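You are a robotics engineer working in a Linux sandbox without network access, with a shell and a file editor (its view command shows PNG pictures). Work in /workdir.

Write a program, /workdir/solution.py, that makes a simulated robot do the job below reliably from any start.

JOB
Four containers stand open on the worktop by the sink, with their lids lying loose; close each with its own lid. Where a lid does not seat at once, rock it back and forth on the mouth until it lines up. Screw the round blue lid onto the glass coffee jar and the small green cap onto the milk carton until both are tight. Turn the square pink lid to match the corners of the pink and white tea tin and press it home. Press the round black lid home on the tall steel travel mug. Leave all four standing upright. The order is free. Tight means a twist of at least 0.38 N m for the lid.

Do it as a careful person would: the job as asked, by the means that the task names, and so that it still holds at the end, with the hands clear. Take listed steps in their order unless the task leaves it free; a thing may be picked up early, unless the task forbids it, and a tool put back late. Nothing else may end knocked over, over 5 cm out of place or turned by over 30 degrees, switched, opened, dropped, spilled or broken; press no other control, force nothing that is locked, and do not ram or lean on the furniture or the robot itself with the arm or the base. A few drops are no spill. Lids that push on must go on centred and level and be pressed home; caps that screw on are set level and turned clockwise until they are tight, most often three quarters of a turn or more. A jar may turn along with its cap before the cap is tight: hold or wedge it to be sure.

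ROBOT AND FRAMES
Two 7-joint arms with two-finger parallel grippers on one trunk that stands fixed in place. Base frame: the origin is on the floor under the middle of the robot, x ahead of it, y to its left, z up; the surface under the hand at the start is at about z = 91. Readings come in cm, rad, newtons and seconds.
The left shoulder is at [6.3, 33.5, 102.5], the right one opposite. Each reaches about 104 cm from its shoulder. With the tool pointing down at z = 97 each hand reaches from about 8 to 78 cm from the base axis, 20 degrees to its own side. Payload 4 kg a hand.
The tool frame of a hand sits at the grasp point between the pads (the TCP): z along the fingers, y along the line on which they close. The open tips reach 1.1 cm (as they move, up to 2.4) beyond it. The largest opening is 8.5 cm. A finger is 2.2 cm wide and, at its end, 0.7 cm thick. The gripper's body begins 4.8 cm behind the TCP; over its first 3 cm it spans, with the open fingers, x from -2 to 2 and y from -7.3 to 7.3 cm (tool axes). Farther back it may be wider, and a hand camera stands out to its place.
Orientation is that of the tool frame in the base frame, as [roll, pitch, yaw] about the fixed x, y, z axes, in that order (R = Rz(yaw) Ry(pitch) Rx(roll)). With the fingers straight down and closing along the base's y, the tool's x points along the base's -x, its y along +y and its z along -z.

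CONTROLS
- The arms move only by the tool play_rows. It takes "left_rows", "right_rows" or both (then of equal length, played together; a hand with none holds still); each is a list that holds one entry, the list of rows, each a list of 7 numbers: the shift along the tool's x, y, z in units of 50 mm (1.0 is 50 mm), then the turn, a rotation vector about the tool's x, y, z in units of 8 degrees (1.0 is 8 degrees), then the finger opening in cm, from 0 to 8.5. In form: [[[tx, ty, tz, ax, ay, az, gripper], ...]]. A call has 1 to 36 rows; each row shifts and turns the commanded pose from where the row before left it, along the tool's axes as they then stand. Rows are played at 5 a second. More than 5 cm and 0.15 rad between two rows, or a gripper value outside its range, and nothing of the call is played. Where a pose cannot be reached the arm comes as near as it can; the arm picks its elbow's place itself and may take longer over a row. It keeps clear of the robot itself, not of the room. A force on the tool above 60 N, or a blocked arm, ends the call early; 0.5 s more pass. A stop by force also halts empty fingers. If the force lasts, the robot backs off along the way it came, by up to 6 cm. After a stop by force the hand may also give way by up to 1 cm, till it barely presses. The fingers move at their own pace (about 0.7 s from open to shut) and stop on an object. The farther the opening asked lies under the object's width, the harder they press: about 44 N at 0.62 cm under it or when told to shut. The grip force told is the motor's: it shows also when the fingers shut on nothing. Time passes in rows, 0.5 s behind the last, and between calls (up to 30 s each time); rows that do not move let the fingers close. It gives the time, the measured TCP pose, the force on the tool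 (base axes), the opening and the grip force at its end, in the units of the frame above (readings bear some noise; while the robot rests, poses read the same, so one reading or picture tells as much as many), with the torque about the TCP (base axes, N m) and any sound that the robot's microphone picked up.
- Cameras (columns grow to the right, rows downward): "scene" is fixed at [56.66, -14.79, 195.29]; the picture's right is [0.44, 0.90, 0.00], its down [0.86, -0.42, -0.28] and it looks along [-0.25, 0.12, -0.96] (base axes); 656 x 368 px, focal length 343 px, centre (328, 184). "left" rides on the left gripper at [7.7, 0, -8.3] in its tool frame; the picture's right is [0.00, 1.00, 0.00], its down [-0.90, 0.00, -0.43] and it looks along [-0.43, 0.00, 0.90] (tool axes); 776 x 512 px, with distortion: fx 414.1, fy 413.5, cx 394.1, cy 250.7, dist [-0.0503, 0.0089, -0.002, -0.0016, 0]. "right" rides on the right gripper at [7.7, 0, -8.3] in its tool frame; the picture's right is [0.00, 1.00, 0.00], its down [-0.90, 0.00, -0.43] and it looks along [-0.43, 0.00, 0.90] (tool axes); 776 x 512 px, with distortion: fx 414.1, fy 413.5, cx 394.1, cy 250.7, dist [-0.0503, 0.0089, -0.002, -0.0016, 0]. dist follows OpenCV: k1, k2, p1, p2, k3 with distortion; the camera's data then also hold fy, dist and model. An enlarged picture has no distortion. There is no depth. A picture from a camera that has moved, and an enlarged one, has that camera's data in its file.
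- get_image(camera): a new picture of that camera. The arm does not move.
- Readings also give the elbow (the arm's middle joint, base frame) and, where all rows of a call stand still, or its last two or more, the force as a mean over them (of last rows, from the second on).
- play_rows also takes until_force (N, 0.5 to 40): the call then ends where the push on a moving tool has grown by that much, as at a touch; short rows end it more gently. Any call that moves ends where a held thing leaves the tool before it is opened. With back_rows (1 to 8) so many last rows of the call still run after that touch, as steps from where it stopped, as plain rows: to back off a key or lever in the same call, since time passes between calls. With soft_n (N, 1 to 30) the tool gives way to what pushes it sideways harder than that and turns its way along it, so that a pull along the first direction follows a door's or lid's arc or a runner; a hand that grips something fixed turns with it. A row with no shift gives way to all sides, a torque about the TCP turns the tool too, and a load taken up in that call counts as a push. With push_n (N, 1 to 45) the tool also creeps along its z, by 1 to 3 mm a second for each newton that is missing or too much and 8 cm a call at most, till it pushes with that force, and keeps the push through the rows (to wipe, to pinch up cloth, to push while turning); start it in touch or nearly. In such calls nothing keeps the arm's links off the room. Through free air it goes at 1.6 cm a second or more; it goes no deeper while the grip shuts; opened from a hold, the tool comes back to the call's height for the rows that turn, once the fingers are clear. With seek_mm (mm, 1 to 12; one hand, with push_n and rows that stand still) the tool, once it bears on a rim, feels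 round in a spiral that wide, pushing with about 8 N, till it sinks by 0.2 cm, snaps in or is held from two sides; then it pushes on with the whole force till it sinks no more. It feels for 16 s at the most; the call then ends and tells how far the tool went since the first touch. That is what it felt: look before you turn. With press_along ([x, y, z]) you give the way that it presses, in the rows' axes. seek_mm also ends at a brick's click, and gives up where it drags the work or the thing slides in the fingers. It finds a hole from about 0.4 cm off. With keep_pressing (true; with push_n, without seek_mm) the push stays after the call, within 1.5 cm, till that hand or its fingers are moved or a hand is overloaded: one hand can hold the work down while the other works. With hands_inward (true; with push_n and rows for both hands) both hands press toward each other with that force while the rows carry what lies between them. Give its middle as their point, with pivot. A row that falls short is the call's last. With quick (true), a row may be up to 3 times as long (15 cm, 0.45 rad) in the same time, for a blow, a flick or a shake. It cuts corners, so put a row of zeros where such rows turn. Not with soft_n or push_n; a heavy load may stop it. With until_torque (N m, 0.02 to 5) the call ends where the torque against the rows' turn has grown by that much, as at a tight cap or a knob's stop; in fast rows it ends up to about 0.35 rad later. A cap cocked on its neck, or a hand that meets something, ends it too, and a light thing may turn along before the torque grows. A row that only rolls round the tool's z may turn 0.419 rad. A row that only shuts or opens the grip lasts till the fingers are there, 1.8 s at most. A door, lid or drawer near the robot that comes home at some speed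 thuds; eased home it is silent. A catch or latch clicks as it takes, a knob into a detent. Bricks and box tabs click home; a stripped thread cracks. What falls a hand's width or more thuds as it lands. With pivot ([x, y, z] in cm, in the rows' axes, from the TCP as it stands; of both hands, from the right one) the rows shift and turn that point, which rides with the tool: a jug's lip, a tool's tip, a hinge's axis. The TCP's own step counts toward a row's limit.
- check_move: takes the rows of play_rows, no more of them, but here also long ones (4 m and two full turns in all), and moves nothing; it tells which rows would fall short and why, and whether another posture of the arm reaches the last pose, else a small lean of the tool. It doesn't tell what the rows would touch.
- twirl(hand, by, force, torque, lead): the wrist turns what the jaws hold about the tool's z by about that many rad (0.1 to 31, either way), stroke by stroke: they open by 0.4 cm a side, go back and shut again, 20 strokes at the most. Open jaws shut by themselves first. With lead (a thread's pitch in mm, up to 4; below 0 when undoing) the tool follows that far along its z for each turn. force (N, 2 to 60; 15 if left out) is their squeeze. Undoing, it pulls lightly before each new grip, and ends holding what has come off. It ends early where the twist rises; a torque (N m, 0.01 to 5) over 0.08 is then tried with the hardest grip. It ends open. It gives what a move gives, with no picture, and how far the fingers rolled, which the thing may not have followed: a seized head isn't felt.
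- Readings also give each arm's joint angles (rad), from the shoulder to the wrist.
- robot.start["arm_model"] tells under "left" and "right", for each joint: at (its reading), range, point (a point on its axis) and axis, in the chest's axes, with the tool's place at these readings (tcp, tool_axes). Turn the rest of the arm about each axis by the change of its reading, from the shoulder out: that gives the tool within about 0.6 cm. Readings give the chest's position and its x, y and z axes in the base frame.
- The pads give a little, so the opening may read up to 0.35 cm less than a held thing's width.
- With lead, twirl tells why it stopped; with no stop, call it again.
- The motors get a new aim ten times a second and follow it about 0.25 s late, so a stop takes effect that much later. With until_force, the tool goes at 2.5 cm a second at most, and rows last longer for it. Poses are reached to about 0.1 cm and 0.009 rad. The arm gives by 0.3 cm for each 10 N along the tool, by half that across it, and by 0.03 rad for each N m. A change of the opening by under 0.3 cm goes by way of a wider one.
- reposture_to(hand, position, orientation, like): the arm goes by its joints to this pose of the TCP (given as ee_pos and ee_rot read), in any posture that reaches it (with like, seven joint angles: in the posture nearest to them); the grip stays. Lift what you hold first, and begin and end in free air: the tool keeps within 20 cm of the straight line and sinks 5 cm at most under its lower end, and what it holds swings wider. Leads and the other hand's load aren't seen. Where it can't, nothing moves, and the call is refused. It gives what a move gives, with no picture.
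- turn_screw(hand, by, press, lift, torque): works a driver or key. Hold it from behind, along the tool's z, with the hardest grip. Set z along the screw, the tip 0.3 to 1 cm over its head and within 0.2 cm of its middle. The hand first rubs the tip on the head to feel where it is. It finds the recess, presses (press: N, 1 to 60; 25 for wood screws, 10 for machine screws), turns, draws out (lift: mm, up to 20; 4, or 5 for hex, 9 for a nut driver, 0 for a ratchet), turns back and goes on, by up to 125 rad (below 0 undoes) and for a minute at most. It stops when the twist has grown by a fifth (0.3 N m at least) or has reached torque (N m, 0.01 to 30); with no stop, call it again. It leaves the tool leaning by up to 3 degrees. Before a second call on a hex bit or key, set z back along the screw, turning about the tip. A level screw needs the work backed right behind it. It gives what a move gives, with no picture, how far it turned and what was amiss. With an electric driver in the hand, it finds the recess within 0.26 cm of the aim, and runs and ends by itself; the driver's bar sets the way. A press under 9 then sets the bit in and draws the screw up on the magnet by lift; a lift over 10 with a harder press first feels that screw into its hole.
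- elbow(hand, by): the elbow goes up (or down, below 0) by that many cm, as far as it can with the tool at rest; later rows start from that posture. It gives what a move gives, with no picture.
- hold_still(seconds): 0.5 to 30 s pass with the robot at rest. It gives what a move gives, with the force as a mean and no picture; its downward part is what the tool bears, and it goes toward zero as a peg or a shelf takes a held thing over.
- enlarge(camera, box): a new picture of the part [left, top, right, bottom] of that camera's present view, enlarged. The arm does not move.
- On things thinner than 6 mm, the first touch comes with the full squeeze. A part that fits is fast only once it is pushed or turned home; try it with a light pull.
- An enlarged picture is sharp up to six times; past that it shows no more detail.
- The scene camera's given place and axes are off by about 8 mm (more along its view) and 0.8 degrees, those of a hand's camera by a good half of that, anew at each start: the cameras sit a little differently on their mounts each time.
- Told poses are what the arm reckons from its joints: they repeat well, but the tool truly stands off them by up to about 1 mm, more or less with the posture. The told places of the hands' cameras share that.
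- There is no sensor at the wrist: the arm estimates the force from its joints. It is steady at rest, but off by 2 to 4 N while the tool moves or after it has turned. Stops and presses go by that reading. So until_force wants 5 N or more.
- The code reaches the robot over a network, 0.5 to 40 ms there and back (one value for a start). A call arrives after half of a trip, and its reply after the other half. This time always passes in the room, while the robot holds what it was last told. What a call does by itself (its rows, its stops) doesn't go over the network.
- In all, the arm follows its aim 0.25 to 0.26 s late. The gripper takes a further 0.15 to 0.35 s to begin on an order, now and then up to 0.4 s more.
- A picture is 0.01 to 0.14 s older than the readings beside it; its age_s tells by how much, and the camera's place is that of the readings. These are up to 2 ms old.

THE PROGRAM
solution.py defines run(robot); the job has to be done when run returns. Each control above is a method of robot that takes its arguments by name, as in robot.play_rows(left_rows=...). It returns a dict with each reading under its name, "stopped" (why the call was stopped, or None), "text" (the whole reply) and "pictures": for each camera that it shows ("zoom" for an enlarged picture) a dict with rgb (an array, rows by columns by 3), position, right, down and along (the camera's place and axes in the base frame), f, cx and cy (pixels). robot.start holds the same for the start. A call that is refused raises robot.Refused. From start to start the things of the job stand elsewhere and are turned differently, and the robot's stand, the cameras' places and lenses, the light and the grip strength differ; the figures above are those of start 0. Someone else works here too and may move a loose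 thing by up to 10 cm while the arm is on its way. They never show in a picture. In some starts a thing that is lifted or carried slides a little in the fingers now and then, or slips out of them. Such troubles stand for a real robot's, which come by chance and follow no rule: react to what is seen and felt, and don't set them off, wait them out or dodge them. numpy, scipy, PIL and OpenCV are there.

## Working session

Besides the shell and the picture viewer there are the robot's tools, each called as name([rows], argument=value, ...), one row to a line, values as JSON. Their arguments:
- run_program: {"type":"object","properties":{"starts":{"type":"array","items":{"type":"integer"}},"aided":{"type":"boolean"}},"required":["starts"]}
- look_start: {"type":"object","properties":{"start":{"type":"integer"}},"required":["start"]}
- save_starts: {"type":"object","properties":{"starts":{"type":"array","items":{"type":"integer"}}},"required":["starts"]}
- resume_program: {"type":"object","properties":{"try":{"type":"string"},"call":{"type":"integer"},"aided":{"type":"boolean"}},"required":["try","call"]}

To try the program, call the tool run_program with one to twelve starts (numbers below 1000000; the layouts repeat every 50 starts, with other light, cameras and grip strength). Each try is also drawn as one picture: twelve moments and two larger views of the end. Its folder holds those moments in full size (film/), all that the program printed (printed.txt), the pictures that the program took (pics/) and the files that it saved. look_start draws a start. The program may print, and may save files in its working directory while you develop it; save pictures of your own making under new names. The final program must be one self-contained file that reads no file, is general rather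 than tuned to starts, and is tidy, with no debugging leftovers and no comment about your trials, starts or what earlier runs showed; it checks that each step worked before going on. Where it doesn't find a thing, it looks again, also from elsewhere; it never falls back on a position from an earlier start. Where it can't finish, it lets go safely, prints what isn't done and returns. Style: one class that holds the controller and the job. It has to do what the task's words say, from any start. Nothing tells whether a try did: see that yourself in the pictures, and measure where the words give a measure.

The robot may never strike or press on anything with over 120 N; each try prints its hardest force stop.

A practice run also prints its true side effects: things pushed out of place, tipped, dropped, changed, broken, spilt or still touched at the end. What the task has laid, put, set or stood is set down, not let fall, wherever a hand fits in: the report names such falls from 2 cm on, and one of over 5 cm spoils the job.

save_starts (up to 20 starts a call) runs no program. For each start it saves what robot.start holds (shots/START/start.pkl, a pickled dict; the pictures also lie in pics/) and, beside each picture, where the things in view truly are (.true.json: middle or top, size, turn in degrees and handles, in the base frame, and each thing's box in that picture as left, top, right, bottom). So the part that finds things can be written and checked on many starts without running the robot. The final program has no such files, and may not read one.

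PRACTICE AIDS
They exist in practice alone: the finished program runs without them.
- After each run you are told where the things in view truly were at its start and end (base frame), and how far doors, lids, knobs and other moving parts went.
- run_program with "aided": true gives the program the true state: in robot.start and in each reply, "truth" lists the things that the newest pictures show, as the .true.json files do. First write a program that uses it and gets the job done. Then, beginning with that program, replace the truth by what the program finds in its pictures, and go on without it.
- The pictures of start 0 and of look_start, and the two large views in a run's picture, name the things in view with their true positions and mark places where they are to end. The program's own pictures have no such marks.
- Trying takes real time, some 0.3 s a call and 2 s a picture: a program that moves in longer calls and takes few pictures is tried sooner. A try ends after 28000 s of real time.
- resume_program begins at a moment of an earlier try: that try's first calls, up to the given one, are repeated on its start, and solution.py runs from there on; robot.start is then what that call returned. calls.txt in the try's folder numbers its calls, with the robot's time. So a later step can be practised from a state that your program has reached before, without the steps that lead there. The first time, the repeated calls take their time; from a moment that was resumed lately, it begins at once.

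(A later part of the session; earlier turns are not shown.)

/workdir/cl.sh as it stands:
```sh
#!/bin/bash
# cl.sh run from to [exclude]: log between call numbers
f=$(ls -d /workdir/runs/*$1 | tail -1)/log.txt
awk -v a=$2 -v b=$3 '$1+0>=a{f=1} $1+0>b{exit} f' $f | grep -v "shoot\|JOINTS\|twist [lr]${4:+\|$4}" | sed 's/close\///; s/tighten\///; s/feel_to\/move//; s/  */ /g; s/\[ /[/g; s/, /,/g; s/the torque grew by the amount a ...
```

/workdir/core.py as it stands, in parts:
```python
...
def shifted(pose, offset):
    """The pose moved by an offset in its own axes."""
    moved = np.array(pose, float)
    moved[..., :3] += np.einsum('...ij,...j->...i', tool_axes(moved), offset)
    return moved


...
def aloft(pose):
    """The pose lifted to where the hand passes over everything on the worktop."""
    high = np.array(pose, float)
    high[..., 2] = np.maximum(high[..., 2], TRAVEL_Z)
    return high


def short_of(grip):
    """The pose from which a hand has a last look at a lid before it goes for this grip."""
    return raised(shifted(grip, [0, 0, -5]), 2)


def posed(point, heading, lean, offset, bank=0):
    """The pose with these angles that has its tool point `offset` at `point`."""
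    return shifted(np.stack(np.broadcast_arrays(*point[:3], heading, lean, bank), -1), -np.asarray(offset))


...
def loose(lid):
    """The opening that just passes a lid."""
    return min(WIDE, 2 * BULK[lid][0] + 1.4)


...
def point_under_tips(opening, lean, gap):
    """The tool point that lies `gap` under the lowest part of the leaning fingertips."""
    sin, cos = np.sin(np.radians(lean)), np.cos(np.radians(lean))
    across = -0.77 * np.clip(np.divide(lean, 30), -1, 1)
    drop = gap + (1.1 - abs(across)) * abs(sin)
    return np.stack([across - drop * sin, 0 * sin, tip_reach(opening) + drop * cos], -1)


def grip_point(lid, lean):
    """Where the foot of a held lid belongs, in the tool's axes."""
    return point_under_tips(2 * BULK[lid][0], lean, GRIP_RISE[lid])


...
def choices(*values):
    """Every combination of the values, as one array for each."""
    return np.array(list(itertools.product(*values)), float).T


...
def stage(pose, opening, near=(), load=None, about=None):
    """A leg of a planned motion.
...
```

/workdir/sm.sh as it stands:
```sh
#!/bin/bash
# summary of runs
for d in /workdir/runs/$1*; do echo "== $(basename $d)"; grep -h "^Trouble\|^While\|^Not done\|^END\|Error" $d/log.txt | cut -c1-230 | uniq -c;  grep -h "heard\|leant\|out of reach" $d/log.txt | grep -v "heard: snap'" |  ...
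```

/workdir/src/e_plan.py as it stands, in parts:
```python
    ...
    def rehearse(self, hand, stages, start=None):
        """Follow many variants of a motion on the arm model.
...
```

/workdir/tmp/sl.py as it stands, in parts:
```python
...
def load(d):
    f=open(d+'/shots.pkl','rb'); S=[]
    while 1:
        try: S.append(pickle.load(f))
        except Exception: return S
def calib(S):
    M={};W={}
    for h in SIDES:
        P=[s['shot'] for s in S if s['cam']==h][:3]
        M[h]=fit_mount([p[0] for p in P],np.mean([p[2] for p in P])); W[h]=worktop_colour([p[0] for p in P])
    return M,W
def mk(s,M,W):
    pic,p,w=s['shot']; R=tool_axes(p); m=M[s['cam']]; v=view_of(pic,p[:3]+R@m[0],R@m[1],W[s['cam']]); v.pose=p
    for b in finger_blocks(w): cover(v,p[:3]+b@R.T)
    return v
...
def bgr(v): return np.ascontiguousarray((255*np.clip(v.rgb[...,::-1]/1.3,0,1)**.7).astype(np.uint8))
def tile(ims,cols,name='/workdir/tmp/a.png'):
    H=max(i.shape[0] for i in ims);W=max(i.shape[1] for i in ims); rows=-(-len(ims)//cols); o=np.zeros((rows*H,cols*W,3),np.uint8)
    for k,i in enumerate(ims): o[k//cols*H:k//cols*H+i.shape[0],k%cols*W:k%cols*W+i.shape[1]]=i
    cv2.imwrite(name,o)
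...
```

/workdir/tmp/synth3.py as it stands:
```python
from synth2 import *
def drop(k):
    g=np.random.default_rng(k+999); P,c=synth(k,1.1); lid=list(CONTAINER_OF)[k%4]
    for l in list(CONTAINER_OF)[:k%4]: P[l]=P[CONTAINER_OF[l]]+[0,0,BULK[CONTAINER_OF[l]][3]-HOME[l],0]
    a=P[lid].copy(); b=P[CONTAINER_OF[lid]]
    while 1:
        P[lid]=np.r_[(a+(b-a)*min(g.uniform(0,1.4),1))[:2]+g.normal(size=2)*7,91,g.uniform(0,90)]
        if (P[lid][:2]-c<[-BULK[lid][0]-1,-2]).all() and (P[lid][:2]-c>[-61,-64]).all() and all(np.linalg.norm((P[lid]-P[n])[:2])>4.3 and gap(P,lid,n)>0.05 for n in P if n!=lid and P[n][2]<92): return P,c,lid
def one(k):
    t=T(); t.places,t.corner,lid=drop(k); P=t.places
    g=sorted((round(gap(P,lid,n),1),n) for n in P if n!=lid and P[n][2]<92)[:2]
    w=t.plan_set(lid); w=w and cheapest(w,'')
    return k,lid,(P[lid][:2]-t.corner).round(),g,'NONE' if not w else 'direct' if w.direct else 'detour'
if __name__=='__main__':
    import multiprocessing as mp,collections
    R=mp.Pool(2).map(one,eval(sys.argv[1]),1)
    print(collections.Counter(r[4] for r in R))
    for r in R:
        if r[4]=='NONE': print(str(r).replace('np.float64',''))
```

run_program(starts=[30,35,80,85,84,75,55,77], aided=true)

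```text
start 30: the program ran to its end; ended at 560 s after 312 calls; force stops 0; side effects: milk/cap is still touched; picture: runs/036_start30/film.png
truly, at the start (base frame, cm): coffee jar middle [53.1, 17.7, 99.1], turned -43.0 degrees; tea tin middle [40.7, -18.4, 96.6], turned -138.0 degrees; long life milk carton middle [35.1, 11.7, 101.1], turned 74.0 degrees; travel mug middle [44.3, 29.9, 98.6], turned 108.0 degrees; lid middle [28.0, 26.0, 92.5], turned 90.0 degrees; washing-up liquid pump middle [62.9, -15.0, 109.4], slid to -0.0 (shut 0.0, open 1.3); lid middle [28.0, 10.0, 91.5], turned 90.0 degrees; lid middle [28.0, -4.0, 92.3], turned 90.0 degrees; lid middle [30.0, -18.0, 91.9], turned 90.0 degrees; lid middle [68.2, 5.0, 112.0], turned 90.0 degrees; washing-up liquid middle [64.0, -15.0, 98.6], turned 90.0 degrees; water bottle middle [68.2, 5.0, 101.6], turned 90.0 degrees
truly, at the end (base frame, cm): coffee jar middle [53.1, 17.8, 99.1], turned -49.0 degrees; tea tin middle [40.8, -18.3, 96.6], turned -138.0 degrees; long life milk carton middle [35.1, 11.7, 101.1], turned 74.0 degrees; travel mug middle [44.3, 29.9, 98.6], turned 108.0 degrees; lid middle [33.9, 11.1, 121.4], turned 132.0 degrees; lid middle [53.1, 17.8, 106.3], turned -153.0 degrees; lid middle [44.3, 29.9, 107.2], turned 128.0 degrees; lid middle [40.8, -18.3, 101.7], turned 133.0 degrees; lid middle [68.2, 5.0, 112.0], turned 90.0 degrees; tap spout middle [65.0, -56.0, 118.2], turned to 0.0 degrees (shut 0.0, open 60.0); washing-up liquid pump middle [62.9, -15.0, 109.4], slid to -0.0 (shut 0.0, open 1.3); water bottle middle [68.2, 5.0, 101.6], turned 90.0 degrees
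truly, parts that move: washing-up liquid pump slides from 0 (shut) to 13 (open) mm: -0 at the start, -0 to -0 on the way, -0 at the end; tap spout turns from 0 (shut) to 60 (open) degrees: 0 at the start, 0 to 0 on the way, 0 at the end; top left service counter drawer slides from 0 (shut) to 475 (open) mm: 0 at the start, 0 to 0 on the way, 0 at the end; second left service counter drawer slides from 0 (shut) to 475 (open) mm: 0 at the start, 0 to 0 on the way, 0 at the end

start 35: the program ran to its end; ended at 813 s after 457 calls; force stops 0; side effects: none; picture: runs/036_start35/film.png
truly, at the start (base frame, cm): coffee jar middle [54.5, -14.0, 99.1], turned 10.0 degrees; tea tin middle [41.5, -29.1, 96.6], turned 23.0 degrees; long life milk carton middle [61.2, 4.4, 101.1], turned -133.0 degrees; travel mug middle [59.3, 18.1, 98.6], turned 118.0 degrees; lid middle [28.0, 21.0, 92.5], turned 90.0 degrees; lid middle [28.0, 5.0, 91.5], turned 90.0 degrees; lid middle [30.0, -23.0, 91.9], turned 90.0 degrees; lid middle [28.0, -9.0, 92.3], turned 90.0 degrees; washing-up liquid pump middle [66.7, -25.5, 109.4], slid to -0.0 (shut 0.0, open 1.3); lid middle [72.0, -5.5, 112.0], turned 90.0 degrees
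truly, at the end (base frame, cm): coffee jar middle [54.5, -14.0, 99.1], turned 8.0 degrees; tea tin middle [41.5, -29.1, 96.6], turned 23.0 degrees; long life milk carton middle [61.2, 4.1, 101.1], turned -133.0 degrees; travel mug middle [59.3, 18.1, 98.6], turned 118.0 degrees; lid middle [41.5, -29.1, 101.7], turned 23.0 degrees; tap spout middle [65.0, -61.1, 118.2], turned to 0.0 degrees (shut 0.0, open 60.0)
truly, parts that move: washing-up liquid pump slides from 0 (shut) to 13 (open) mm: -0 at the start, -0 to -0 on the way, -0 at the end; tap spout turns from 0 (shut) to 60 (open) degrees: 0 at the start, 0 to 0 on the way, 0 at the end; top left service counter drawer slides from 0 (shut) to 475 (open) mm: 0 at the start, 0 to 0 on the way, 0 at the end; second left service counter drawer slides from 0 (shut) to 475 (open) mm: 0 at the start, 0 to 0 on the way, 0 at the end

start 80: the program ran to its end; ended at 835 s after 485 calls; force stops 0; side effects: none; picture: runs/036_start80/film.png
truly, at the start (base frame, cm): coffee jar middle [53.1, 17.7, 99.1], turned -43.0 degrees; tea tin middle [40.7, -18.4, 96.6], turned -138.0 degrees; long life milk carton middle [35.1, 11.7, 101.1], turned 74.0 degrees; travel mug middle [44.3, 29.9, 98.6], turned 108.0 degrees; washing-up liquid pump middle [62.9, -15.0, 109.4], slid to -0.0 (shut 0.0, open 1.3); lid middle [28.0, -4.0, 92.3], turned 90.0 degrees; lid middle [28.0, 26.0, 92.5], turned 90.0 degrees; lid middle [28.0, 10.0, 91.5], turned 90.0 degrees; lid middle [30.0, -18.0, 91.9], turned 90.0 degrees; lid middle [68.2, 5.0, 112.0], turned 90.0 degrees; washing-up liquid middle [64.0, -15.0, 98.6], turned 90.0 degrees; water bottle middle [68.2, 5.0, 101.6], turned 90.0 degrees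; sponge middle [68.2, -6.0, 92.6]
truly, at the end (base frame, cm): coffee jar middle [53.0, 17.7, 99.1], turned -45.0 degrees; tea tin middle [40.9, -18.3, 96.6], turned -138.0 degrees; long life milk carton middle [35.8, 10.8, 101.1], turned 64.0 degrees; travel mug middle [44.3, 29.9, 98.6], turned 108.0 degrees; lid middle [44.3, 29.9, 107.0], turned 127.0 degrees; tap spout middle [65.0, -56.0, 118.2], turned to 0.0 degrees (shut 0.0, open 60.0); lid middle [40.9, -18.3, 101.7], turned 133.0 degrees; lid middle [35.8, 10.8, 111.1], turned -118.0 degrees; lid middle [53.0, 17.7, 106.3], turned 169.0 degrees
truly, parts that move: washing-up liquid pump slides from 0 (shut) to 13 (open) mm: -0 at the start, -0 to -0 on the way, -0 at the end; tap spout turns from 0 (shut) to 60 (open) degrees: 0 at the start, 0 to 0 on the way, 0 at the end; top left service counter drawer slides from 0 (shut) to 475 (open) mm: 0 at the start, 0 to 0 on the way, 0 at the end; second left service counter drawer slides from 0 (shut) to 475 (open) mm: 0 at the start, 0 to 0 on the way, 0 at the end

start 85: the program ran to its end; ended at 788 s after 457 calls; force stops 0; side effects: none; picture: runs/036_start85/film.png
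truly, at the start (base frame, cm): coffee jar middle [54.5, -14.0, 99.1], turned 10.0 degrees; tea tin middle [41.5, -29.1, 96.6], turned 23.0 degrees; long life milk carton middle [61.2, 4.4, 101.1], turned -133.0 degrees; travel mug middle [59.3, 18.1, 98.6], turned 118.0 degrees; lid middle [30.0, -23.0, 91.9], turned 90.0 degrees; lid middle [28.0, -9.0, 92.3], turned 90.0 degrees; lid middle [28.0, 5.0, 91.5], turned 90.0 degrees; lid middle [28.0, 21.0, 92.5], turned 90.0 degrees; washing-up liquid pump middle [66.7, -25.5, 109.4], slid to -0.0 (shut 0.0, open 1.3); lid middle [72.0, -5.5, 112.0], turned 90.0 degrees; washing-up liquid middle [67.8, -25.5, 98.6], turned 90.0 degrees; top left service counter drawer middle [42.5, 3.4, 78.7], slid to 0.0 (shut 0.0, open 47.5)
truly, at the end (base frame, cm): coffee jar middle [54.4, -14.2, 99.1], turned 9.0 degrees; tea tin middle [41.6, -29.1, 96.6], turned 23.0 degrees; long life milk carton middle [60.9, 4.4, 101.1], turned -134.0 degrees; travel mug middle [59.3, 18.1, 98.6], turned 118.0 degrees; lid middle [41.6, -29.1, 101.7], turned 23.0 degrees; tap spout middle [65.0, -61.1, 118.2], turned to 0.0 degrees (shut 0.0, open 60.0)
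truly, parts that move: washing-up liquid pump slides from 0 (shut) to 13 (open) mm: -0 at the start, -0 to -0 on the way, -0 at the end; top left service counter drawer slides from 0 (shut) to 475 (open) mm: 0 at the start, 0 to 0 on the way, 0 at the end; tap spout turns from 0 (shut) to 60 (open) degrees: 0 at the start, 0 to 0 on the way, 0 at the end; second left service counter drawer slides from 0 (shut) to 475 (open) mm: 0 at the start, 0 to 0 on the way, 0 at the end

start 84: the program ran to its end; ended at 706 s after 397 calls; force stops 0; side effects: none; picture: runs/036_start84/film.png
truly, at the start (base frame, cm): coffee jar middle [63.5, 3.9, 99.1], turned -30.0 degrees; tea tin middle [53.5, -25.8, 96.6], turned -14.0 degrees; long life milk carton middle [39.5, -2.0, 101.1], turned -83.0 degrees; travel mug middle [58.5, 21.8, 98.6], turned 153.0 degrees; lid middle [33.0, -14.0, 92.3], turned 90.0 degrees; lid middle [33.0, 16.0, 92.5], turned 90.0 degrees; lid middle [35.0, -28.0, 91.9], turned 90.0 degrees; lid middle [33.0, 0.0, 91.5], turned 90.0 degrees; washing-up liquid pump middle [71.7, -29.0, 109.4], slid to -0.0 (shut 0.0, open 1.3)
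truly, at the end (base frame, cm): coffee jar middle [63.6, 3.7, 99.1], turned -38.0 degrees; tea tin middle [53.6, -25.6, 96.6], turned -14.0 degrees; long life milk carton middle [39.4, -2.0, 101.1], turned -86.0 degrees; travel mug middle [58.5, 21.8, 98.6], turned 153.0 degrees; lid middle [53.6, -25.6, 101.7], turned 76.0 degrees; lid middle [58.5, 21.8, 107.0], turned 147.0 degrees
truly, parts that move: washing-up liquid pump slides from 0 (shut) to 13 (open) mm: -0 at the start, -0 to -0 on the way, -0 at the end; tap spout turns from 0 (shut) to 60 (open) degrees: 0 at the start, 0 to 0 on the way, 0 at the end; top left service counter drawer slides from 0 (shut) to 475 (open) mm: 0 at the start, 0 to 0 on the way, 0 at the end; second left service counter drawer slides from 0 (shut) to 475 (open) mm: 0 at the start, 0 to 0 on the way, 0 at the end

start 75: the program ran to its end; ended at 771 s after 413 calls; force stops 0; side effects: none; picture: runs/036_start75/film.png
truly, at the start (base frame, cm): coffee jar middle [57.2, -17.0, 99.1], turned 168.0 degrees; tea tin middle [59.4, -1.7, 96.6], turned -43.0 degrees; long life milk carton middle [34.8, 11.7, 101.1], turned -169.0 degrees; travel mug middle [67.4, 16.1, 98.6], turned 142.0 degrees; lid middle [38.0, -9.0, 92.3], turned 90.0 degrees; lid middle [38.0, 21.0, 92.5], turned 90.0 degrees; lid middle [40.0, -23.0, 91.9], turned 90.0 degrees; lid middle [38.0, 5.0, 91.5], turned 90.0 degrees; washing-up liquid pump middle [72.1, -20.0, 109.4], slid to -0.0 (shut 0.0, open 1.3)
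truly, at the end (base frame, cm): coffee jar middle [57.1, -17.2, 99.1], turned 159.0 degrees; tea tin middle [59.5, -1.7, 96.6], turned -43.0 degrees; long life milk carton middle [34.7, 11.6, 101.1], turned -169.0 degrees; travel mug middle [67.4, 16.1, 98.6], turned 142.0 degrees; lid middle [34.7, 11.6, 111.1], turned 176.0 degrees
truly, parts that move: washing-up liquid pump slides from 0 (shut) to 13 (open) mm: -0 at the start, -0 to -0 on the way, -0 at the end; top left service counter drawer slides from 0 (shut) to 475 (open) mm: 0 at the start, 0 to 0 on the way, 0 at the end

start 55: the program ran to its end; ended at 811 s after 470 calls; force stops 0; side effects: none; picture: runs/036_start55/film.png
truly, at the start (base frame, cm): coffee jar middle [40.2, -7.8, 99.1], turned 79.0 degrees; tea tin middle [39.2, -22.7, 96.6], turned 88.0 degrees; long life milk carton middle [57.1, 18.6, 101.1], turned -110.0 degrees; travel mug middle [46.4, 5.0, 98.6], turned -142.0 degrees; lid middle [30.0, -18.0, 91.9], turned 90.0 degrees; lid middle [28.0, -4.0, 92.3], turned 90.0 degrees; lid middle [28.0, 10.0, 91.5], turned 90.0 degrees; lid middle [28.0, 26.0, 92.5], turned 90.0 degrees; washing-up liquid pump middle [66.7, -24.4, 109.4], slid to -0.0 (shut 0.0, open 1.3); lid middle [72.0, -4.4, 112.0], turned 90.0 degrees; washing-up liquid middle [67.8, -24.4, 98.6], turned 90.0 degrees; water bottle middle [72.0, -4.4, 101.6], turned 90.0 degrees; top left service counter drawer middle [42.5, 8.4, 78.7], slid to 0.0 (shut 0.0, open 47.5)
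truly, at the end (base frame, cm): coffee jar middle [40.2, -8.0, 99.1], turned 75.0 degrees; tea tin middle [39.4, -22.7, 96.6], turned 88.0 degrees; long life milk carton middle [56.8, 18.8, 101.1], turned -109.0 degrees; travel mug middle [46.4, 5.0, 98.6], turned -142.0 degrees; lid middle [39.4, -22.7, 101.7], turned 88.0 degrees; tap spout middle [65.0, -56.1, 118.2], turned to 0.0 degrees (shut 0.0, open 60.0); lid middle [56.8, 18.8, 111.1], turned -99.0 degrees
truly, parts that move: washing-up liquid pump slides from 0 (shut) to 13 (open) mm: -0 at the start, -0 to -0 on the way, -0 at the end; top left service counter drawer slides from 0 (shut) to 475 (open) mm: 0 at the start, 0 to 0 on the way, 0 at the end; tap spout turns from 0 (shut) to 60 (open) degrees: 0 at the start, 0 to 0 on the way, 0 at the end; second left service counter drawer slides from 0 (shut) to 475 (open) mm: 0 at the start, 0 to 0 on the way, 0 at the end

start 77: the program ran to its end; ended at 648 s after 355 calls; force stops 0; side effects: none; picture: runs/036_start77/film.png
truly, at the start (base frame, cm): coffee jar middle [43.4, -17.6, 99.1], turned 45.0 degrees; tea tin middle [60.3, -19.8, 96.6], turned -56.0 degrees; long life milk carton middle [42.0, -4.9, 101.1], turned -175.0 degrees; travel mug middle [37.5, 15.1, 98.6], turned -94.0 degrees; lid middle [28.0, -14.0, 92.3], turned 90.0 degrees; lid middle [30.0, -28.0, 91.9], turned 90.0 degrees; lid middle [28.0, 0.0, 91.5], turned 90.0 degrees; lid middle [28.0, 16.0, 92.5], turned 90.0 degrees; washing-up liquid pump middle [66.7, -34.5, 109.4], slid to -0.0 (shut 0.0, open 1.3); lid middle [72.0, -14.5, 112.0], turned 90.0 degrees; top left service counter drawer middle [42.5, -1.6, 78.7], slid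 to 0.0 (shut 0.0, open 47.5)
truly, at the end (base frame, cm): coffee jar middle [43.3, -17.6, 99.1], turned 42.0 degrees; tea tin middle [60.4, -19.8, 96.6], turned -56.0 degrees; long life milk carton middle [42.1, -4.9, 101.1], turned -177.0 degrees; travel mug middle [37.5, 15.1, 98.6], turned -94.0 degrees; lid middle [43.3, -17.6, 106.3], turned 165.0 degrees; lid middle [37.5, 15.1, 107.0], turned 132.0 degrees; tap spout middle [65.0, -66.1, 118.2], turned to 0.0 degrees (shut 0.0, open 60.0); washing-up liquid pump middle [66.7, -34.5, 109.4], slid to -0.0 (shut 0.0, open 1.3)
truly, parts that move: washing-up liquid pump slides from 0 (shut) to 13 (open) mm: -0 at the start, -0 to -0 on the way, -0 at the end; top left service counter drawer slides from 0 (shut) to 475 (open) mm: 0 at the start, 0 to 0 on the way, 0 at the end; tap spout turns from 0 (shut) to 60 (open) degrees: 0 at the start, 0 to 0 on the way, 0 at the end; second left service counter drawer slides from 0 (shut) to 475 (open) mm: 0 at the start, 0 to 0 on the way, 0 at the end
```

```bash
cd /workdir; ./sm.sh 036 4; W=260 ./cl.sh 036_start30 262 313 | tail -70
```

```text
== 036_start30
      1 Trouble with the green cap: it does not seat.
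      4 While clearing the hands: there is no way to set it down.
      1 Not done: the milk carton is not closed with the green cap.
      1 END closed {'blue', 'pink', 'black'} real 993 robot 560.3 {'pink': 100.8, 'black': 105.7, 'blue': 105.0, 'green': 120.9}
== 036_start35
      1 END closed {'blue', 'green', 'black', 'pink'} real 1342 robot 812.7 {'pink': 100.8, 'black': 105.5, 'blue': 105.0, 'green': 110.5}
== 036_start55
      1 END closed {'pink', 'green', 'black', 'blue'} real 1306 robot 811.0 {'pink': 100.8, 'black': 105.5, 'blue': 105.0, 'green': 110.5}
== 036_start75
      1 END closed {'green', 'black', 'blue', 'pink'} real 1287 robot 771.2 {'pink': 100.8, 'black': 105.5, 'blue': 105.0, 'green': 110.5}
== 036_start77
      1 END closed {'black', 'green', 'blue', 'pink'} real 1106 robot 648.5 {'pink': 100.8, 'black': 105.5, 'blue': 105.0, 'green': 110.5}
== 036_start80
      1 Trouble with the blue lid: the green cap has been moved.
      1 While clearing the hands: the green cap has been moved.
      1 END closed {'pink', 'black', 'green', 'blue'} real 1407 robot 835.0 {'pink': 100.8, 'black': 105.5, 'blue': 105.0, 'green': 110.5}
== 036_start84
      1 END closed {'pink', 'blue', 'black', 'green'} real 1224 robot 706.3 {'pink': 100.8, 'black': 105.5, 'blue': 105.0, 'green': 110.5}
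== 036_start85
      1 END closed {'pink', 'black', 'green', 'blue'} real 1231 robot 788.2 {'pink': 100.8, 'black': 105.5, 'blue': 105.0, 'green': 110.5}
264 477.4 job/fetch/pick/take/settle l [27.49 9.94 94.99 167.87 -31.8 -0.27] F [-0.6,-0.6,-0.6] T [0.01,-0.1,0.11] w 4.07 
265 478.1 job/fetch/pick/take/settle l [27.48 9.99 94.97 167.76 -31.8 -0.27] F [-0.9,-0.8,-0.7] T [0.02,-0.16,0.08] w 4.07 
266 478.8 job/fetch/pick/take/settle l [27.48 9.99 94.97 167.76 -31.8 -0.27] F [-0.8,-0.8,-0.6] T [-0.01,-0.14,0.07] w 4.07 
267 480.0 job/fetch/pick/take/settle/ l [27.6 9.96 93.8 168.3 -32.49 -0.13] F [0.6,1.1,0.2] T [-0.03,0.07,-0.02] w 4.07 
268 480.7 job/fetch/pick/take/settle l [27.59 9.96 93.79 168.23 -32.37 -0.02] F [1.0,0.9,0.7] T [0.02,0.17,-0.01] w 4.07 
269 481.4 job/fetch/pick/take/settle l [27.5 9.95 93.79 168.23 -32.37 -0.02] F [1.8,0.7,0.2] T [0.1,0.22,0.0] w 4.07 
270 483.0 job/fetch/pick/take/grip/fingers l [27.49 9.96 93.79 168.23 -32.37 -0.02] F [2.0,1.1,0.1] T [0.07,0.23,-0.04] w 2.68 green[28.0,10.0,91.6]y90t0z91.0 
271 485.9 job/fetch/pick/move l [27.64 10.03 119.97 168.33 -32.31 -0.08] F [0.8,-0.3,-3.0] T [0.17,-0.19,-0.04] w 2.68 green[28.1,9.9,117.7]y90t0z117.2 
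272 488.6 job/put/approach/move l [33.51 10.69 123.61 -149.9 -32.09 0.02] F [2.4,0.2,-2.1] T [0.11,0.15,0.07] w 2.68 green[33.9,11.0,121.4]y132t5z120.7 
HELD green 0.44 [-0.28 -0.03 0. -0. ]
LOAD green [0.7 0. 2.86] err [-0.35 -0.05 0.21]
FIT carton 0.65 [35.19 11.6 91. 73.66]
NOTE locate carton [35.19 11.6 91. 73.66] err [0.09 -0.1 -0. -0.34]
275 493.5 job/put/seat/ l [34.33 11.17 115.65 -149.99 -32.2 -0.02] F [2.2,1.4,1.9] T [-0.22,0.27,0.11] w 2.68 green[34.7,11.5,113.4]y132t5z112.7 
276 494.7 job/put/seat/settle/ l [34.4 11.09 114.46 -150.05 -32.6 0.08] F [-0.5,-0.6,-1.5] T [0.16,0.02,0.0] w 2.68 green[34.8,11.4,112.2]y132t4z111.6 
277 496.4 job/put/seat/sink/move l [34.37 11.06 114.18 -150.09 -32.83 0.32] F [-1.2,0.8,-0.2] T [-0.14,-0.31,-0.11] w 2.68 green[34.8,11.4,111.9]y132t4z111.3 ["stopped in row 6 (left hand): the force on the tool changed by as much as was asked; the commanded p
278 498.5 job/put/seat/sink l [34.4 11.07 114.17 -150.11 -32.72 -0.27] F [-0.8,-0.1,5.6] T [0.1,-0.1,0.0] w 2.68 
DEPTH green -0.09
279 499.8 job/put/seat/move l [34.4 11.08 114.52 -150. -32.49 -0.27] F [0.8,0.7,0.4] T [-0.15,0.04,-0.06] w 2.68 green[34.8,11.4,112.3]y132t4z111.6 
280 501.2 job/put/seat/rock/move l [34.4 11.09 115.85 -150. -32.49 -0.27] F [-0.4,0.0,-1.2] T [0.03,-0.17,-0.09] w 2.68 green[34.8,11.4,113.6]y132t4z112.9 
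DEPTH green -1.76
281 502.3 job/put/seat/rock/move l [34.7 10.59 115.76 -150.11 -32.31 0.17] F [-0.1,0.9,-0.3] T [-0.17,0.01,-0.11] w 2.68 green[35.1,10.9,113.5]y132t5z112.8 
282 505.4 job/put/seat/rock/sink/move l [34.72 10.6 114.19 -150.11 -32.31 0.17] F [-0.9,-0.5,1.2] T [0.16,-0.18,0.08] w 2.68 green[35.1,10.9,111.9]y132t5z111.3 ["stopped in row 13 (left hand): the force on the tool changed by as much as was asked; the commande
283 507.5 job/put/seat/rock/sink l [34.71 10.57 114.17 -149.6 -32.6 0.27] F [1.1,0.3,6.8] T [0.21,-0.04,0.16] w 2.68 green[35.1,10.9,111.9]y132t4z111.3 
DEPTH green -0.08
DEPTH green -0.08
284 508.8 job/put/seat/rock/move l [34.64 10.55 114.89 -149.5 -32.2 0.02] F [1.1,-1.7,-0.8] T [0.35,-0.03,0.13] w 2.68 green[35.0,10.9,112.7]y132t5z112.0 
285 512.0 job/put/seat/rock/move l [34.06 10.08 115.13 -150.22 -43.06 -10.85] F [-0.3,0.0,-0.1] T [0.1,-0.05,-0.05] w 2.68 green[34.6,11.0,113.0]y131t12z112.1 
286 513.3 job/put/seat/rock/move l [34.08 9.99 113.99 -150.36 -42.85 -10.33] F [-0.6,-1.4,1.5] T [0.08,-0.05,0.24] w 2.68 green[34.6,10.9,111.9]y131t12z111.0 
287 514.4 job/put/seat/rock/move l [34.21 10.75 114.08 -149.85 -43.03 -10.64] F [-1.3,-4.2,1.5] T [0.28,-0.35,0.16] w 2.68 carton[35.1,11.8,101.2]y74t1z91.0 green[34.7,11.6,112.0]y132t12z111.1 
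288 517.5 job/put/seat/rock/move l [34.46 11.41 114.15 -150.16 -32.89 0.08] F [-1.4,-3.3,9.2] T [0.23,-0.31,0.01] w 2.68 carton[35.1,11.7,101.2]y74t0z91.0 green[34.8,11.7,111.9]y132t4z111.3 
289 519.0 job/put/seat/sink/move l [34.43 11.43 114.16 -149.88 -33.12 0.08] F [-1.2,-0.1,-0.4] T [0.15,-0.2,0.04] w 2.68 carton[35.1,11.7,101.1]y74t0z91.0 green[34.8,11.8,111.9]y132t4z111.3 ["stopped in row 4 (left hand): the force on the tool changed by as mu
290 521.1 job/put/seat/sink l [34.42 11.42 114.13 -149.92 -33.52 0.31] F [-0.2,0.0,5.8] T [0.16,-0.18,0.08] w 2.68 green[34.8,11.8,111.9]y132t3z111.3 
DEPTH green 0.02
291 522.4 job/put/move l [34.47 11.42 115.75 -149.83 -33.12 0.17] F [1.4,1.1,-2.4] T [-0.12,0.09,-0.07] w 2.68 green[34.9,11.8,113.5]y132t4z112.9 
292 524.2 job/put/move l [33.54 10.71 123.62 -150.01 -32.49 -0.08] F [-0.5,0.8,0.1] T [-0.03,-0.06,0.0] w 2.68 green[33.9,11.0,121.4]y132t4z120.7 
HELD green 0.49 [-0.17 -0.03 -0. -0. ]
LOAD green [0.7 -0. 2.96] err [-0.39 -0.07 0.37]
FIT carton 0.66 [35.16 11.62 91. 73.78]
NOTE locate carton [35.16 11.62 91. 73.78] err [0.06 -0.08 -0. -0.22]
295 529.2 job/put/seat/ l [34.26 11.11 115.63 -150.16 -31.97 0.08] F [1.3,-0.2,2.3] T [-0.11,0.38,0.11] w 2.68 green[34.6,11.4,113.4]y132t5z112.7 
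296 530.4 job/put/seat/settle/ l [34.27 11.1 114.64 -150.17 -32.49 0.27] F [-1.4,1.0,0.0] T [-0.05,-0.2,-0.18] w 2.68 green[34.7,11.4,112.4]y132t4z111.7 
297 532.2 job/put/seat/sink/move l [34.29 11.11 114.16 -150.07 -32.89 -0.08] F [1.0,-0.9,0.5] T [0.13,0.21,0.15] w 2.68 green[34.7,11.5,111.9]y132t4z111.3 ["stopped in row 6 (left hand): the force on the tool changed by as much as was asked; the commanded pose
298 534.3 job/put/seat/sink l [34.3 11.11 114.14 -149.47 -32.89 -0.02] F [0.3,-0.3,5.9] T [0.17,-0.05,0.03] w 2.68 
DEPTH green 0.02
299 535.6 job/put/seat/move l [34.3 11.14 114.43 -150. -32.49 -0.17] F [0.2,-0.6,-1.9] T [0.09,-0.13,0.06] w 2.68 green[34.7,11.5,112.2]y132t4z111.5 
300 537.0 job/put/seat/rock/move l [34.33 11.14 115.72 -150. -32.49 -0.17] F [-0.4,-1.8,-3.0] T [0.22,-0.02,0.04] w 2.68 green[34.7,11.5,113.5]y132t4z112.8 
DEPTH green -1.55
301 538.1 job/put/seat/rock/move l [34.55 10.55 115.68 -150.06 -32.49 -0.17] F [-0.7,-0.4,-1.2] T [0.08,0.01,0.01] w 2.68 green[34.9,10.9,113.4]y132t4z112.8 
302 541.0 job/put/seat/rock/sink/move l [34.61 10.58 114.19 -150. -32.49 -0.17] F [0.4,-1.3,3.2] T [-0.02,0.04,0.13] w 2.68 green[35.0,10.9,111.9]y132t4z111.3 ["stopped in row 12 (left hand): the force on the tool changed by as much as was asked; the commanded
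303 543.2 job/put/seat/rock/sink l [34.61 10.57 114.18 -149.95 -32.72 -0.08] F [0.9,-1.0,6.2] T [0.04,-0.1,0.16] w 2.68 
DEPTH green -0.01
DEPTH green -0.01
304 544.5 job/put/seat/rock/move l [34.6 10.55 115.05 -149.98 -32.72 -0.03] F [1.2,-1.0,-2.3] T [0.16,-0.08,0.05] w 2.68 green[35.0,10.9,112.8]y132t4z112.1 
305 547.8 job/put/seat/rock/move l [34.63 12.34 115.43 -149.89 -21.59 10.65] F [1.7,-1.9,-0.6] T [0.18,-0.03,0.22] w 2.68 green[34.9,12.1,113.2]y132t19z112.1 
306 549.1 job/put/seat/rock/move l [34.66 12.34 114.38 -150. -21.59 10.65] F [1.5,-0.8,3.3] T [-0.03,0.24,0.14] w 2.68 green[34.9,12.1,112.1]y132t19z111.0 
307 550.3 job/put/seat/rock/move l [34.33 11.52 114.55 -149.92 -21.88 10.58] F [2.3,0.7,3.6] T [0.1,-0.02,0.01] w 2.68 carton[35.0,11.4,101.3]y74t2z91.0 green[34.6,11.3,112.3]y132t18z111.2 
308 553.4 job/put/seat/rock/move l [34.19 10.78 114.25 -150. -33.17 0.27] F [3.2,3.1,13.1] T [0.1,-0.14,0.13] w 2.68 green[34.6,11.1,112.0]y132t4z111.4 
309 555.2 job/put/seat/sink/move l [34.31 10.97 114.07 -149.83 -32.95 0.17] F [-1.0,-0.4,0.2] T [0.05,-0.13,-0.05] w 2.68 carton[35.1,11.7,101.1]y74t0z91.0 green[34.7,11.3,111.9]y132t1z111.3 ["stopped in row 6 (left hand): the force on the tool changed by as m
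310 557.3 job/put/seat/sink l [34.3 10.98 114.06 -149.71 -33.17 0.17] F [-0.4,-0.1,6.0] T [0.16,-0.07,0.01] w 2.68 green[34.7,11.3,111.8]y132t1z111.2 
DEPTH green 0.11
311 558.6 job/put/move l [34.33 11. 115.77 -149.71 -33. 0.17] F [-1.5,-0.6,-0.9] T [0.21,-0.28,-0.09] w 2.68 green[34.7,11.3,113.5]y132t1z113.0 
312 560.3 job/put/move l [33.53 10.75 123.64 -149.89 -32.37 -0.17] F [-1.9,-1.1,-1.3] T [0.13,-0.39,-0.03] w 2.68 green[33.9,11.1,121.4]y132t1z120.9 
Trouble with the green cap: it does not seat.
While clearing the hands: there is no way to set it down.
While clearing the hands: there is no way to set it down.
While clearing the hands: there is no way to set it down.
While clearing the hands: there is no way to set it down.
Not done: the milk carton is not closed with the green cap.
END closed {'blue','pink','black'} real 993 robot 560.3 {'pink': 100.8,'black': 105.7,'blue': 105.0,'green': 120.9}
```

```bash
cd /workdir; grep -n "green\b" runs/036_start80/log.txt | grep "NOTE\|FIT\|HELD\|LOAD\|Trouble\|While\|DEPTH" | cut -c1-150 | head -30; cd tmp; cat > t2.py <<'E'
from sl import *
ims=[]
for r in('036_start30','036_start80','036_start84'):
    S=load('/workdir/runs/'+r); M,W=calib(S)
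    for s in S:
        if s['load'] and s['load']['lid']=='green':
            v=mk(s,M,W); im=bgr(v); ims.append(im); print(r,s['n'],s['tag'],s['shot'][1],s['load']['foot'])
tile(ims[:4],2)
E
python t2.py
```

```text
230:FIT green 0.51 [27.46  7.39 91.   -0.  ]
231:NOTE glance green [26.75  7.   91.    0.  ] err [-1.25 -3.    0.   -0.  ]
232:Trouble with the blue lid: the green cap has been moved.
238:FIT green 0.76 [28.01  9.84 91.    0.  ]
239:NOTE glance green [28.    9.75 91.    0.  ] err [ 0.   -0.25  0.   -0.  ]
240:While clearing the hands: the green cap has been moved.
449:FIT green 0.9 [28.    9.98 91.    0.  ]
450:NOTE locate green [28.    9.98 91.    0.  ] err [-0.   -0.02  0.    0.  ]
460:HELD green 0.51 [0.01 0.01 0.   0.  ]
461:LOAD green [1.05 0.   2.76] err [-0.02  0.04 -0.  ]
470:DEPTH green 0.42
036_start30 274 job/close/put/look [  33.47   10.69  123.62 -150.01  -32.09    0.02] [0.94 0.   2.71]
036_start30 294 job/close/put/look [  33.53   10.7   123.62 -149.95  -32.49   -0.17] [ 0.74 -0.    2.93]
036_start80 363 job/close/put/look [  34.29   10.22  123.59 -120.21  -32.2    -0.27] [1.04 0.   2.76]
036_start84 315 job/close/put/approach/glance/look [ 33.91   7.85 119.99 -60.01  41.88  -0.28] [-1.06 -0.    2.65]
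036_start84 318 job/close/put/look [ 33.81   7.77 116.57 -59.95  42.     0.24] [-1.07  0.    2.65]
```

View /workdir/tmp/a.png

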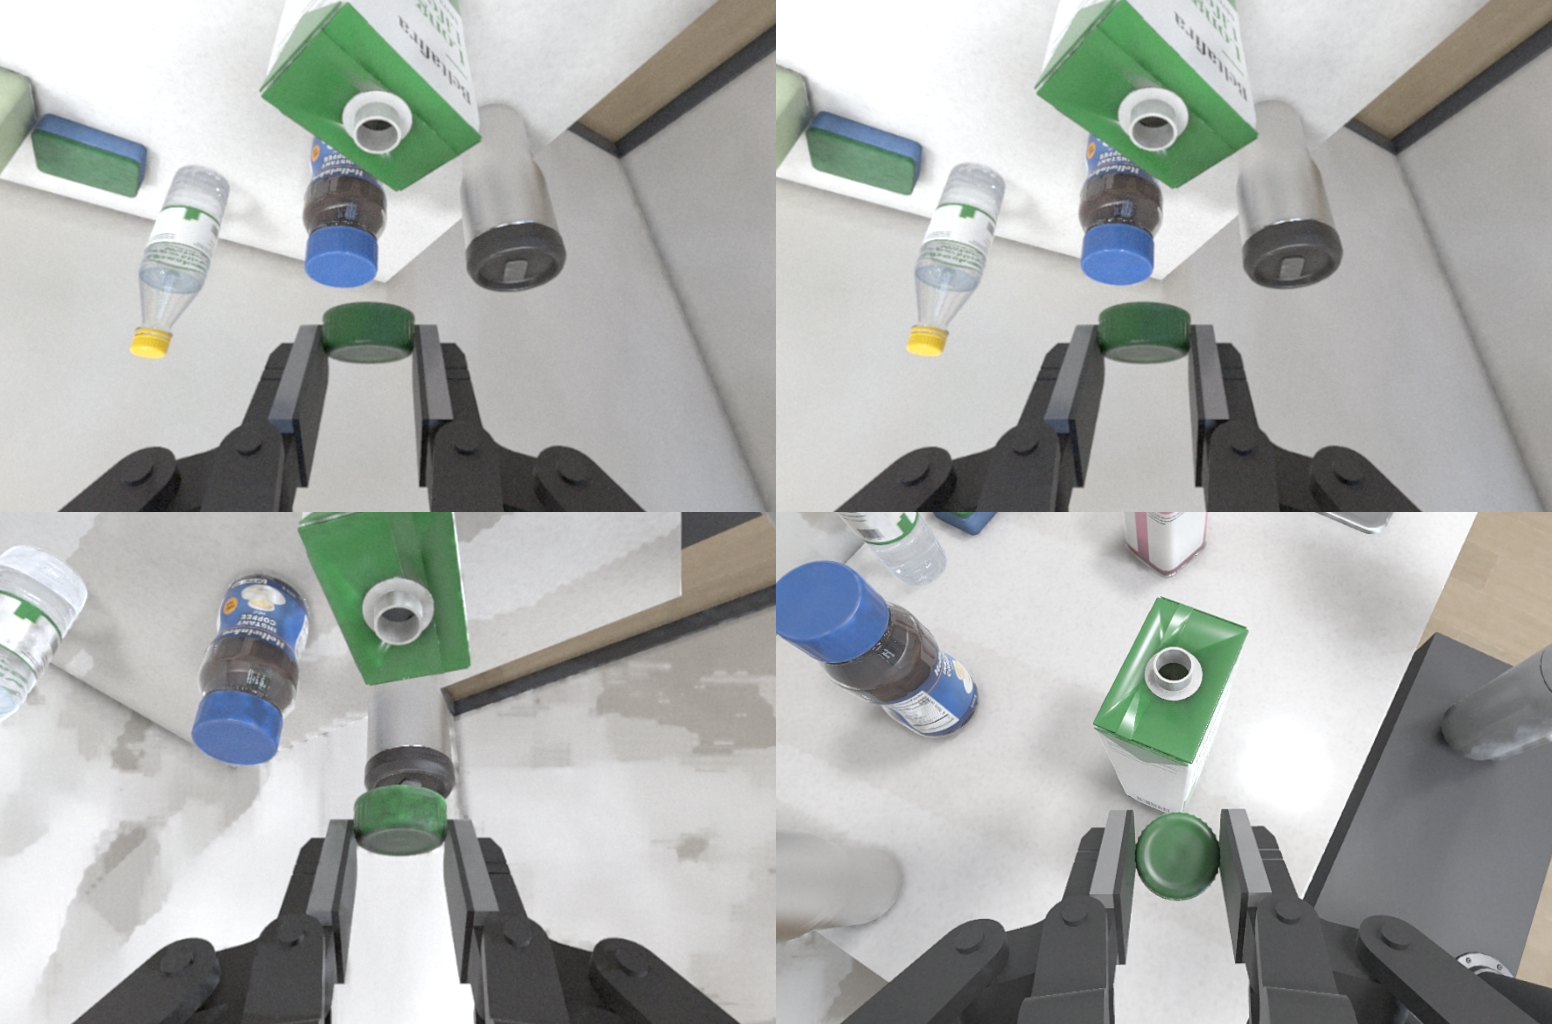

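```bash
cd /workdir/tmp; cat > d31.py <<'E'
from synth3 import *
K=[10,11,25,45,51,54,63,67,75,77,86,94,103,111,120,128,135,137,151,152,158,183,199,202,215,226,233]
def one(k):
    t=T(); t.places,t.corner,lid=drop(k); place=t.places[lid]; o=[]; near=[lid]
    hs=place[3]%90+np.arange(-270,181,90) if lid=='pink' else np.arange(-240,241,6)
    lean,heading=choices([-42,-32,-22,-12,0,12,22,32,42,52,60,68,75],hs)
    grip=posed(place,heading,lean,grip_point(lid,lean)); before=short_of(grip); op=loose(lid)
    def n(S): return sum(np.isfinite(t.rehearse(h,S)[0]).sum() for h in SIDES)
    def leans(S): return sorted(set(np.concatenate([lean[np.isfinite(t.rehearse(h,S)[0])] for h in SIDES]).astype(int).tolist()))
    o.append(leans([stage(aloft(before), WIDE), stage(before, WIDE), stage(grip, op, near), stage(aloft(grip), op, near)]))
    o.append(leans([stage(aloft(before), op), stage(before, op), stage(grip, op, near)]))
    o.append(leans([stage(aloft(grip), op), stage(grip, op, near)]))
    far=shifted(grip,[0,0,-16]); o.append(leans([stage(aloft(far), op), stage(far, op), stage(grip, op, near)]))
    lean,heading,bank=choices([-40,-20,0,20,40,60],np.arange(-240,241,15),[-30,0,30])
    p=posed(place+[0,0,BULK[lid][3],0],heading,lean,point_under_tips(.5,lean,0),bank); o.append(n([stage(aloft(p),.5),stage(p,.5,near)]))
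    far=shifted(p,[0,0,-16]); o.append(n([stage(aloft(far),.5),stage(far,.5),stage(p,.5,near)]))
    return k,lid,place[:2].round(),*o
if __name__=='__main__':
    import multiprocessing as mp
    for r in mp.Pool(2).imap(one,K): print(*r,flush=True)
E
time python d31.py
```

```text
10 blue [74. 11.] [52] [42, 52] [52, 60] [] 4 4
11 green [45.  9.] [] [] [] [] 12 6
25 black [52. -6.] [12] [12] [12] [] 8 4
45 black [84.  6.] [] [] [] [] 6 8
51 green [52. 15.] [] [] [] [] 21 13
54 blue [ 51. -22.] [] [] [] [] 24 21
63 green [47.  1.] [] [] [] [] 19 13
67 green [61. 10.] [] [] [] [] 8 5
75 green [65. 14.] [] [] [] [] 4 0
77 black [53. 12.] [] [] [12] [] 14 10
86 blue [ 59. -17.] [] [] [12] [] 34 28
94 blue [48.  0.] [] [] [] [] 26 14
103 green [63. -7.] [] [] [] [] 0 0
111 green [60.  1.] [] [] [] [] 0 0
120 pink [ 59. -26.] [] [] [] [] 23 27
128 pink [ 52. -19.] [] [] [] [] 76 65
135 green [50.  7.] [] [] [] [] 1 0
137 black [62. 15.] [] [] [] [] 20 13
151 green [66. 20.] [] [] [] [] 3 0
152 pink [ 56. -23.] [] [] [] [] 77 70
158 blue [56. 17.] [] [] [] [] 0 0
183 green [73. 11.] [60] [60] [60] [] 4 4
199 green [78. 21.] [52, 60] [52, 60] [52, 60] [52, 60] 9 7
202 blue [46. -8.] [] [] [] [] 1 1
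215 green [74.  9.] [] [] [] [] 4 5
226 blue [55. 11.] [] [] [52, 60] [] 28 19
233 black [57. 10.] [] [] [] [22] 5 2
real	1m4.580s
user	2m0.859s
sys	0m5.436s
```

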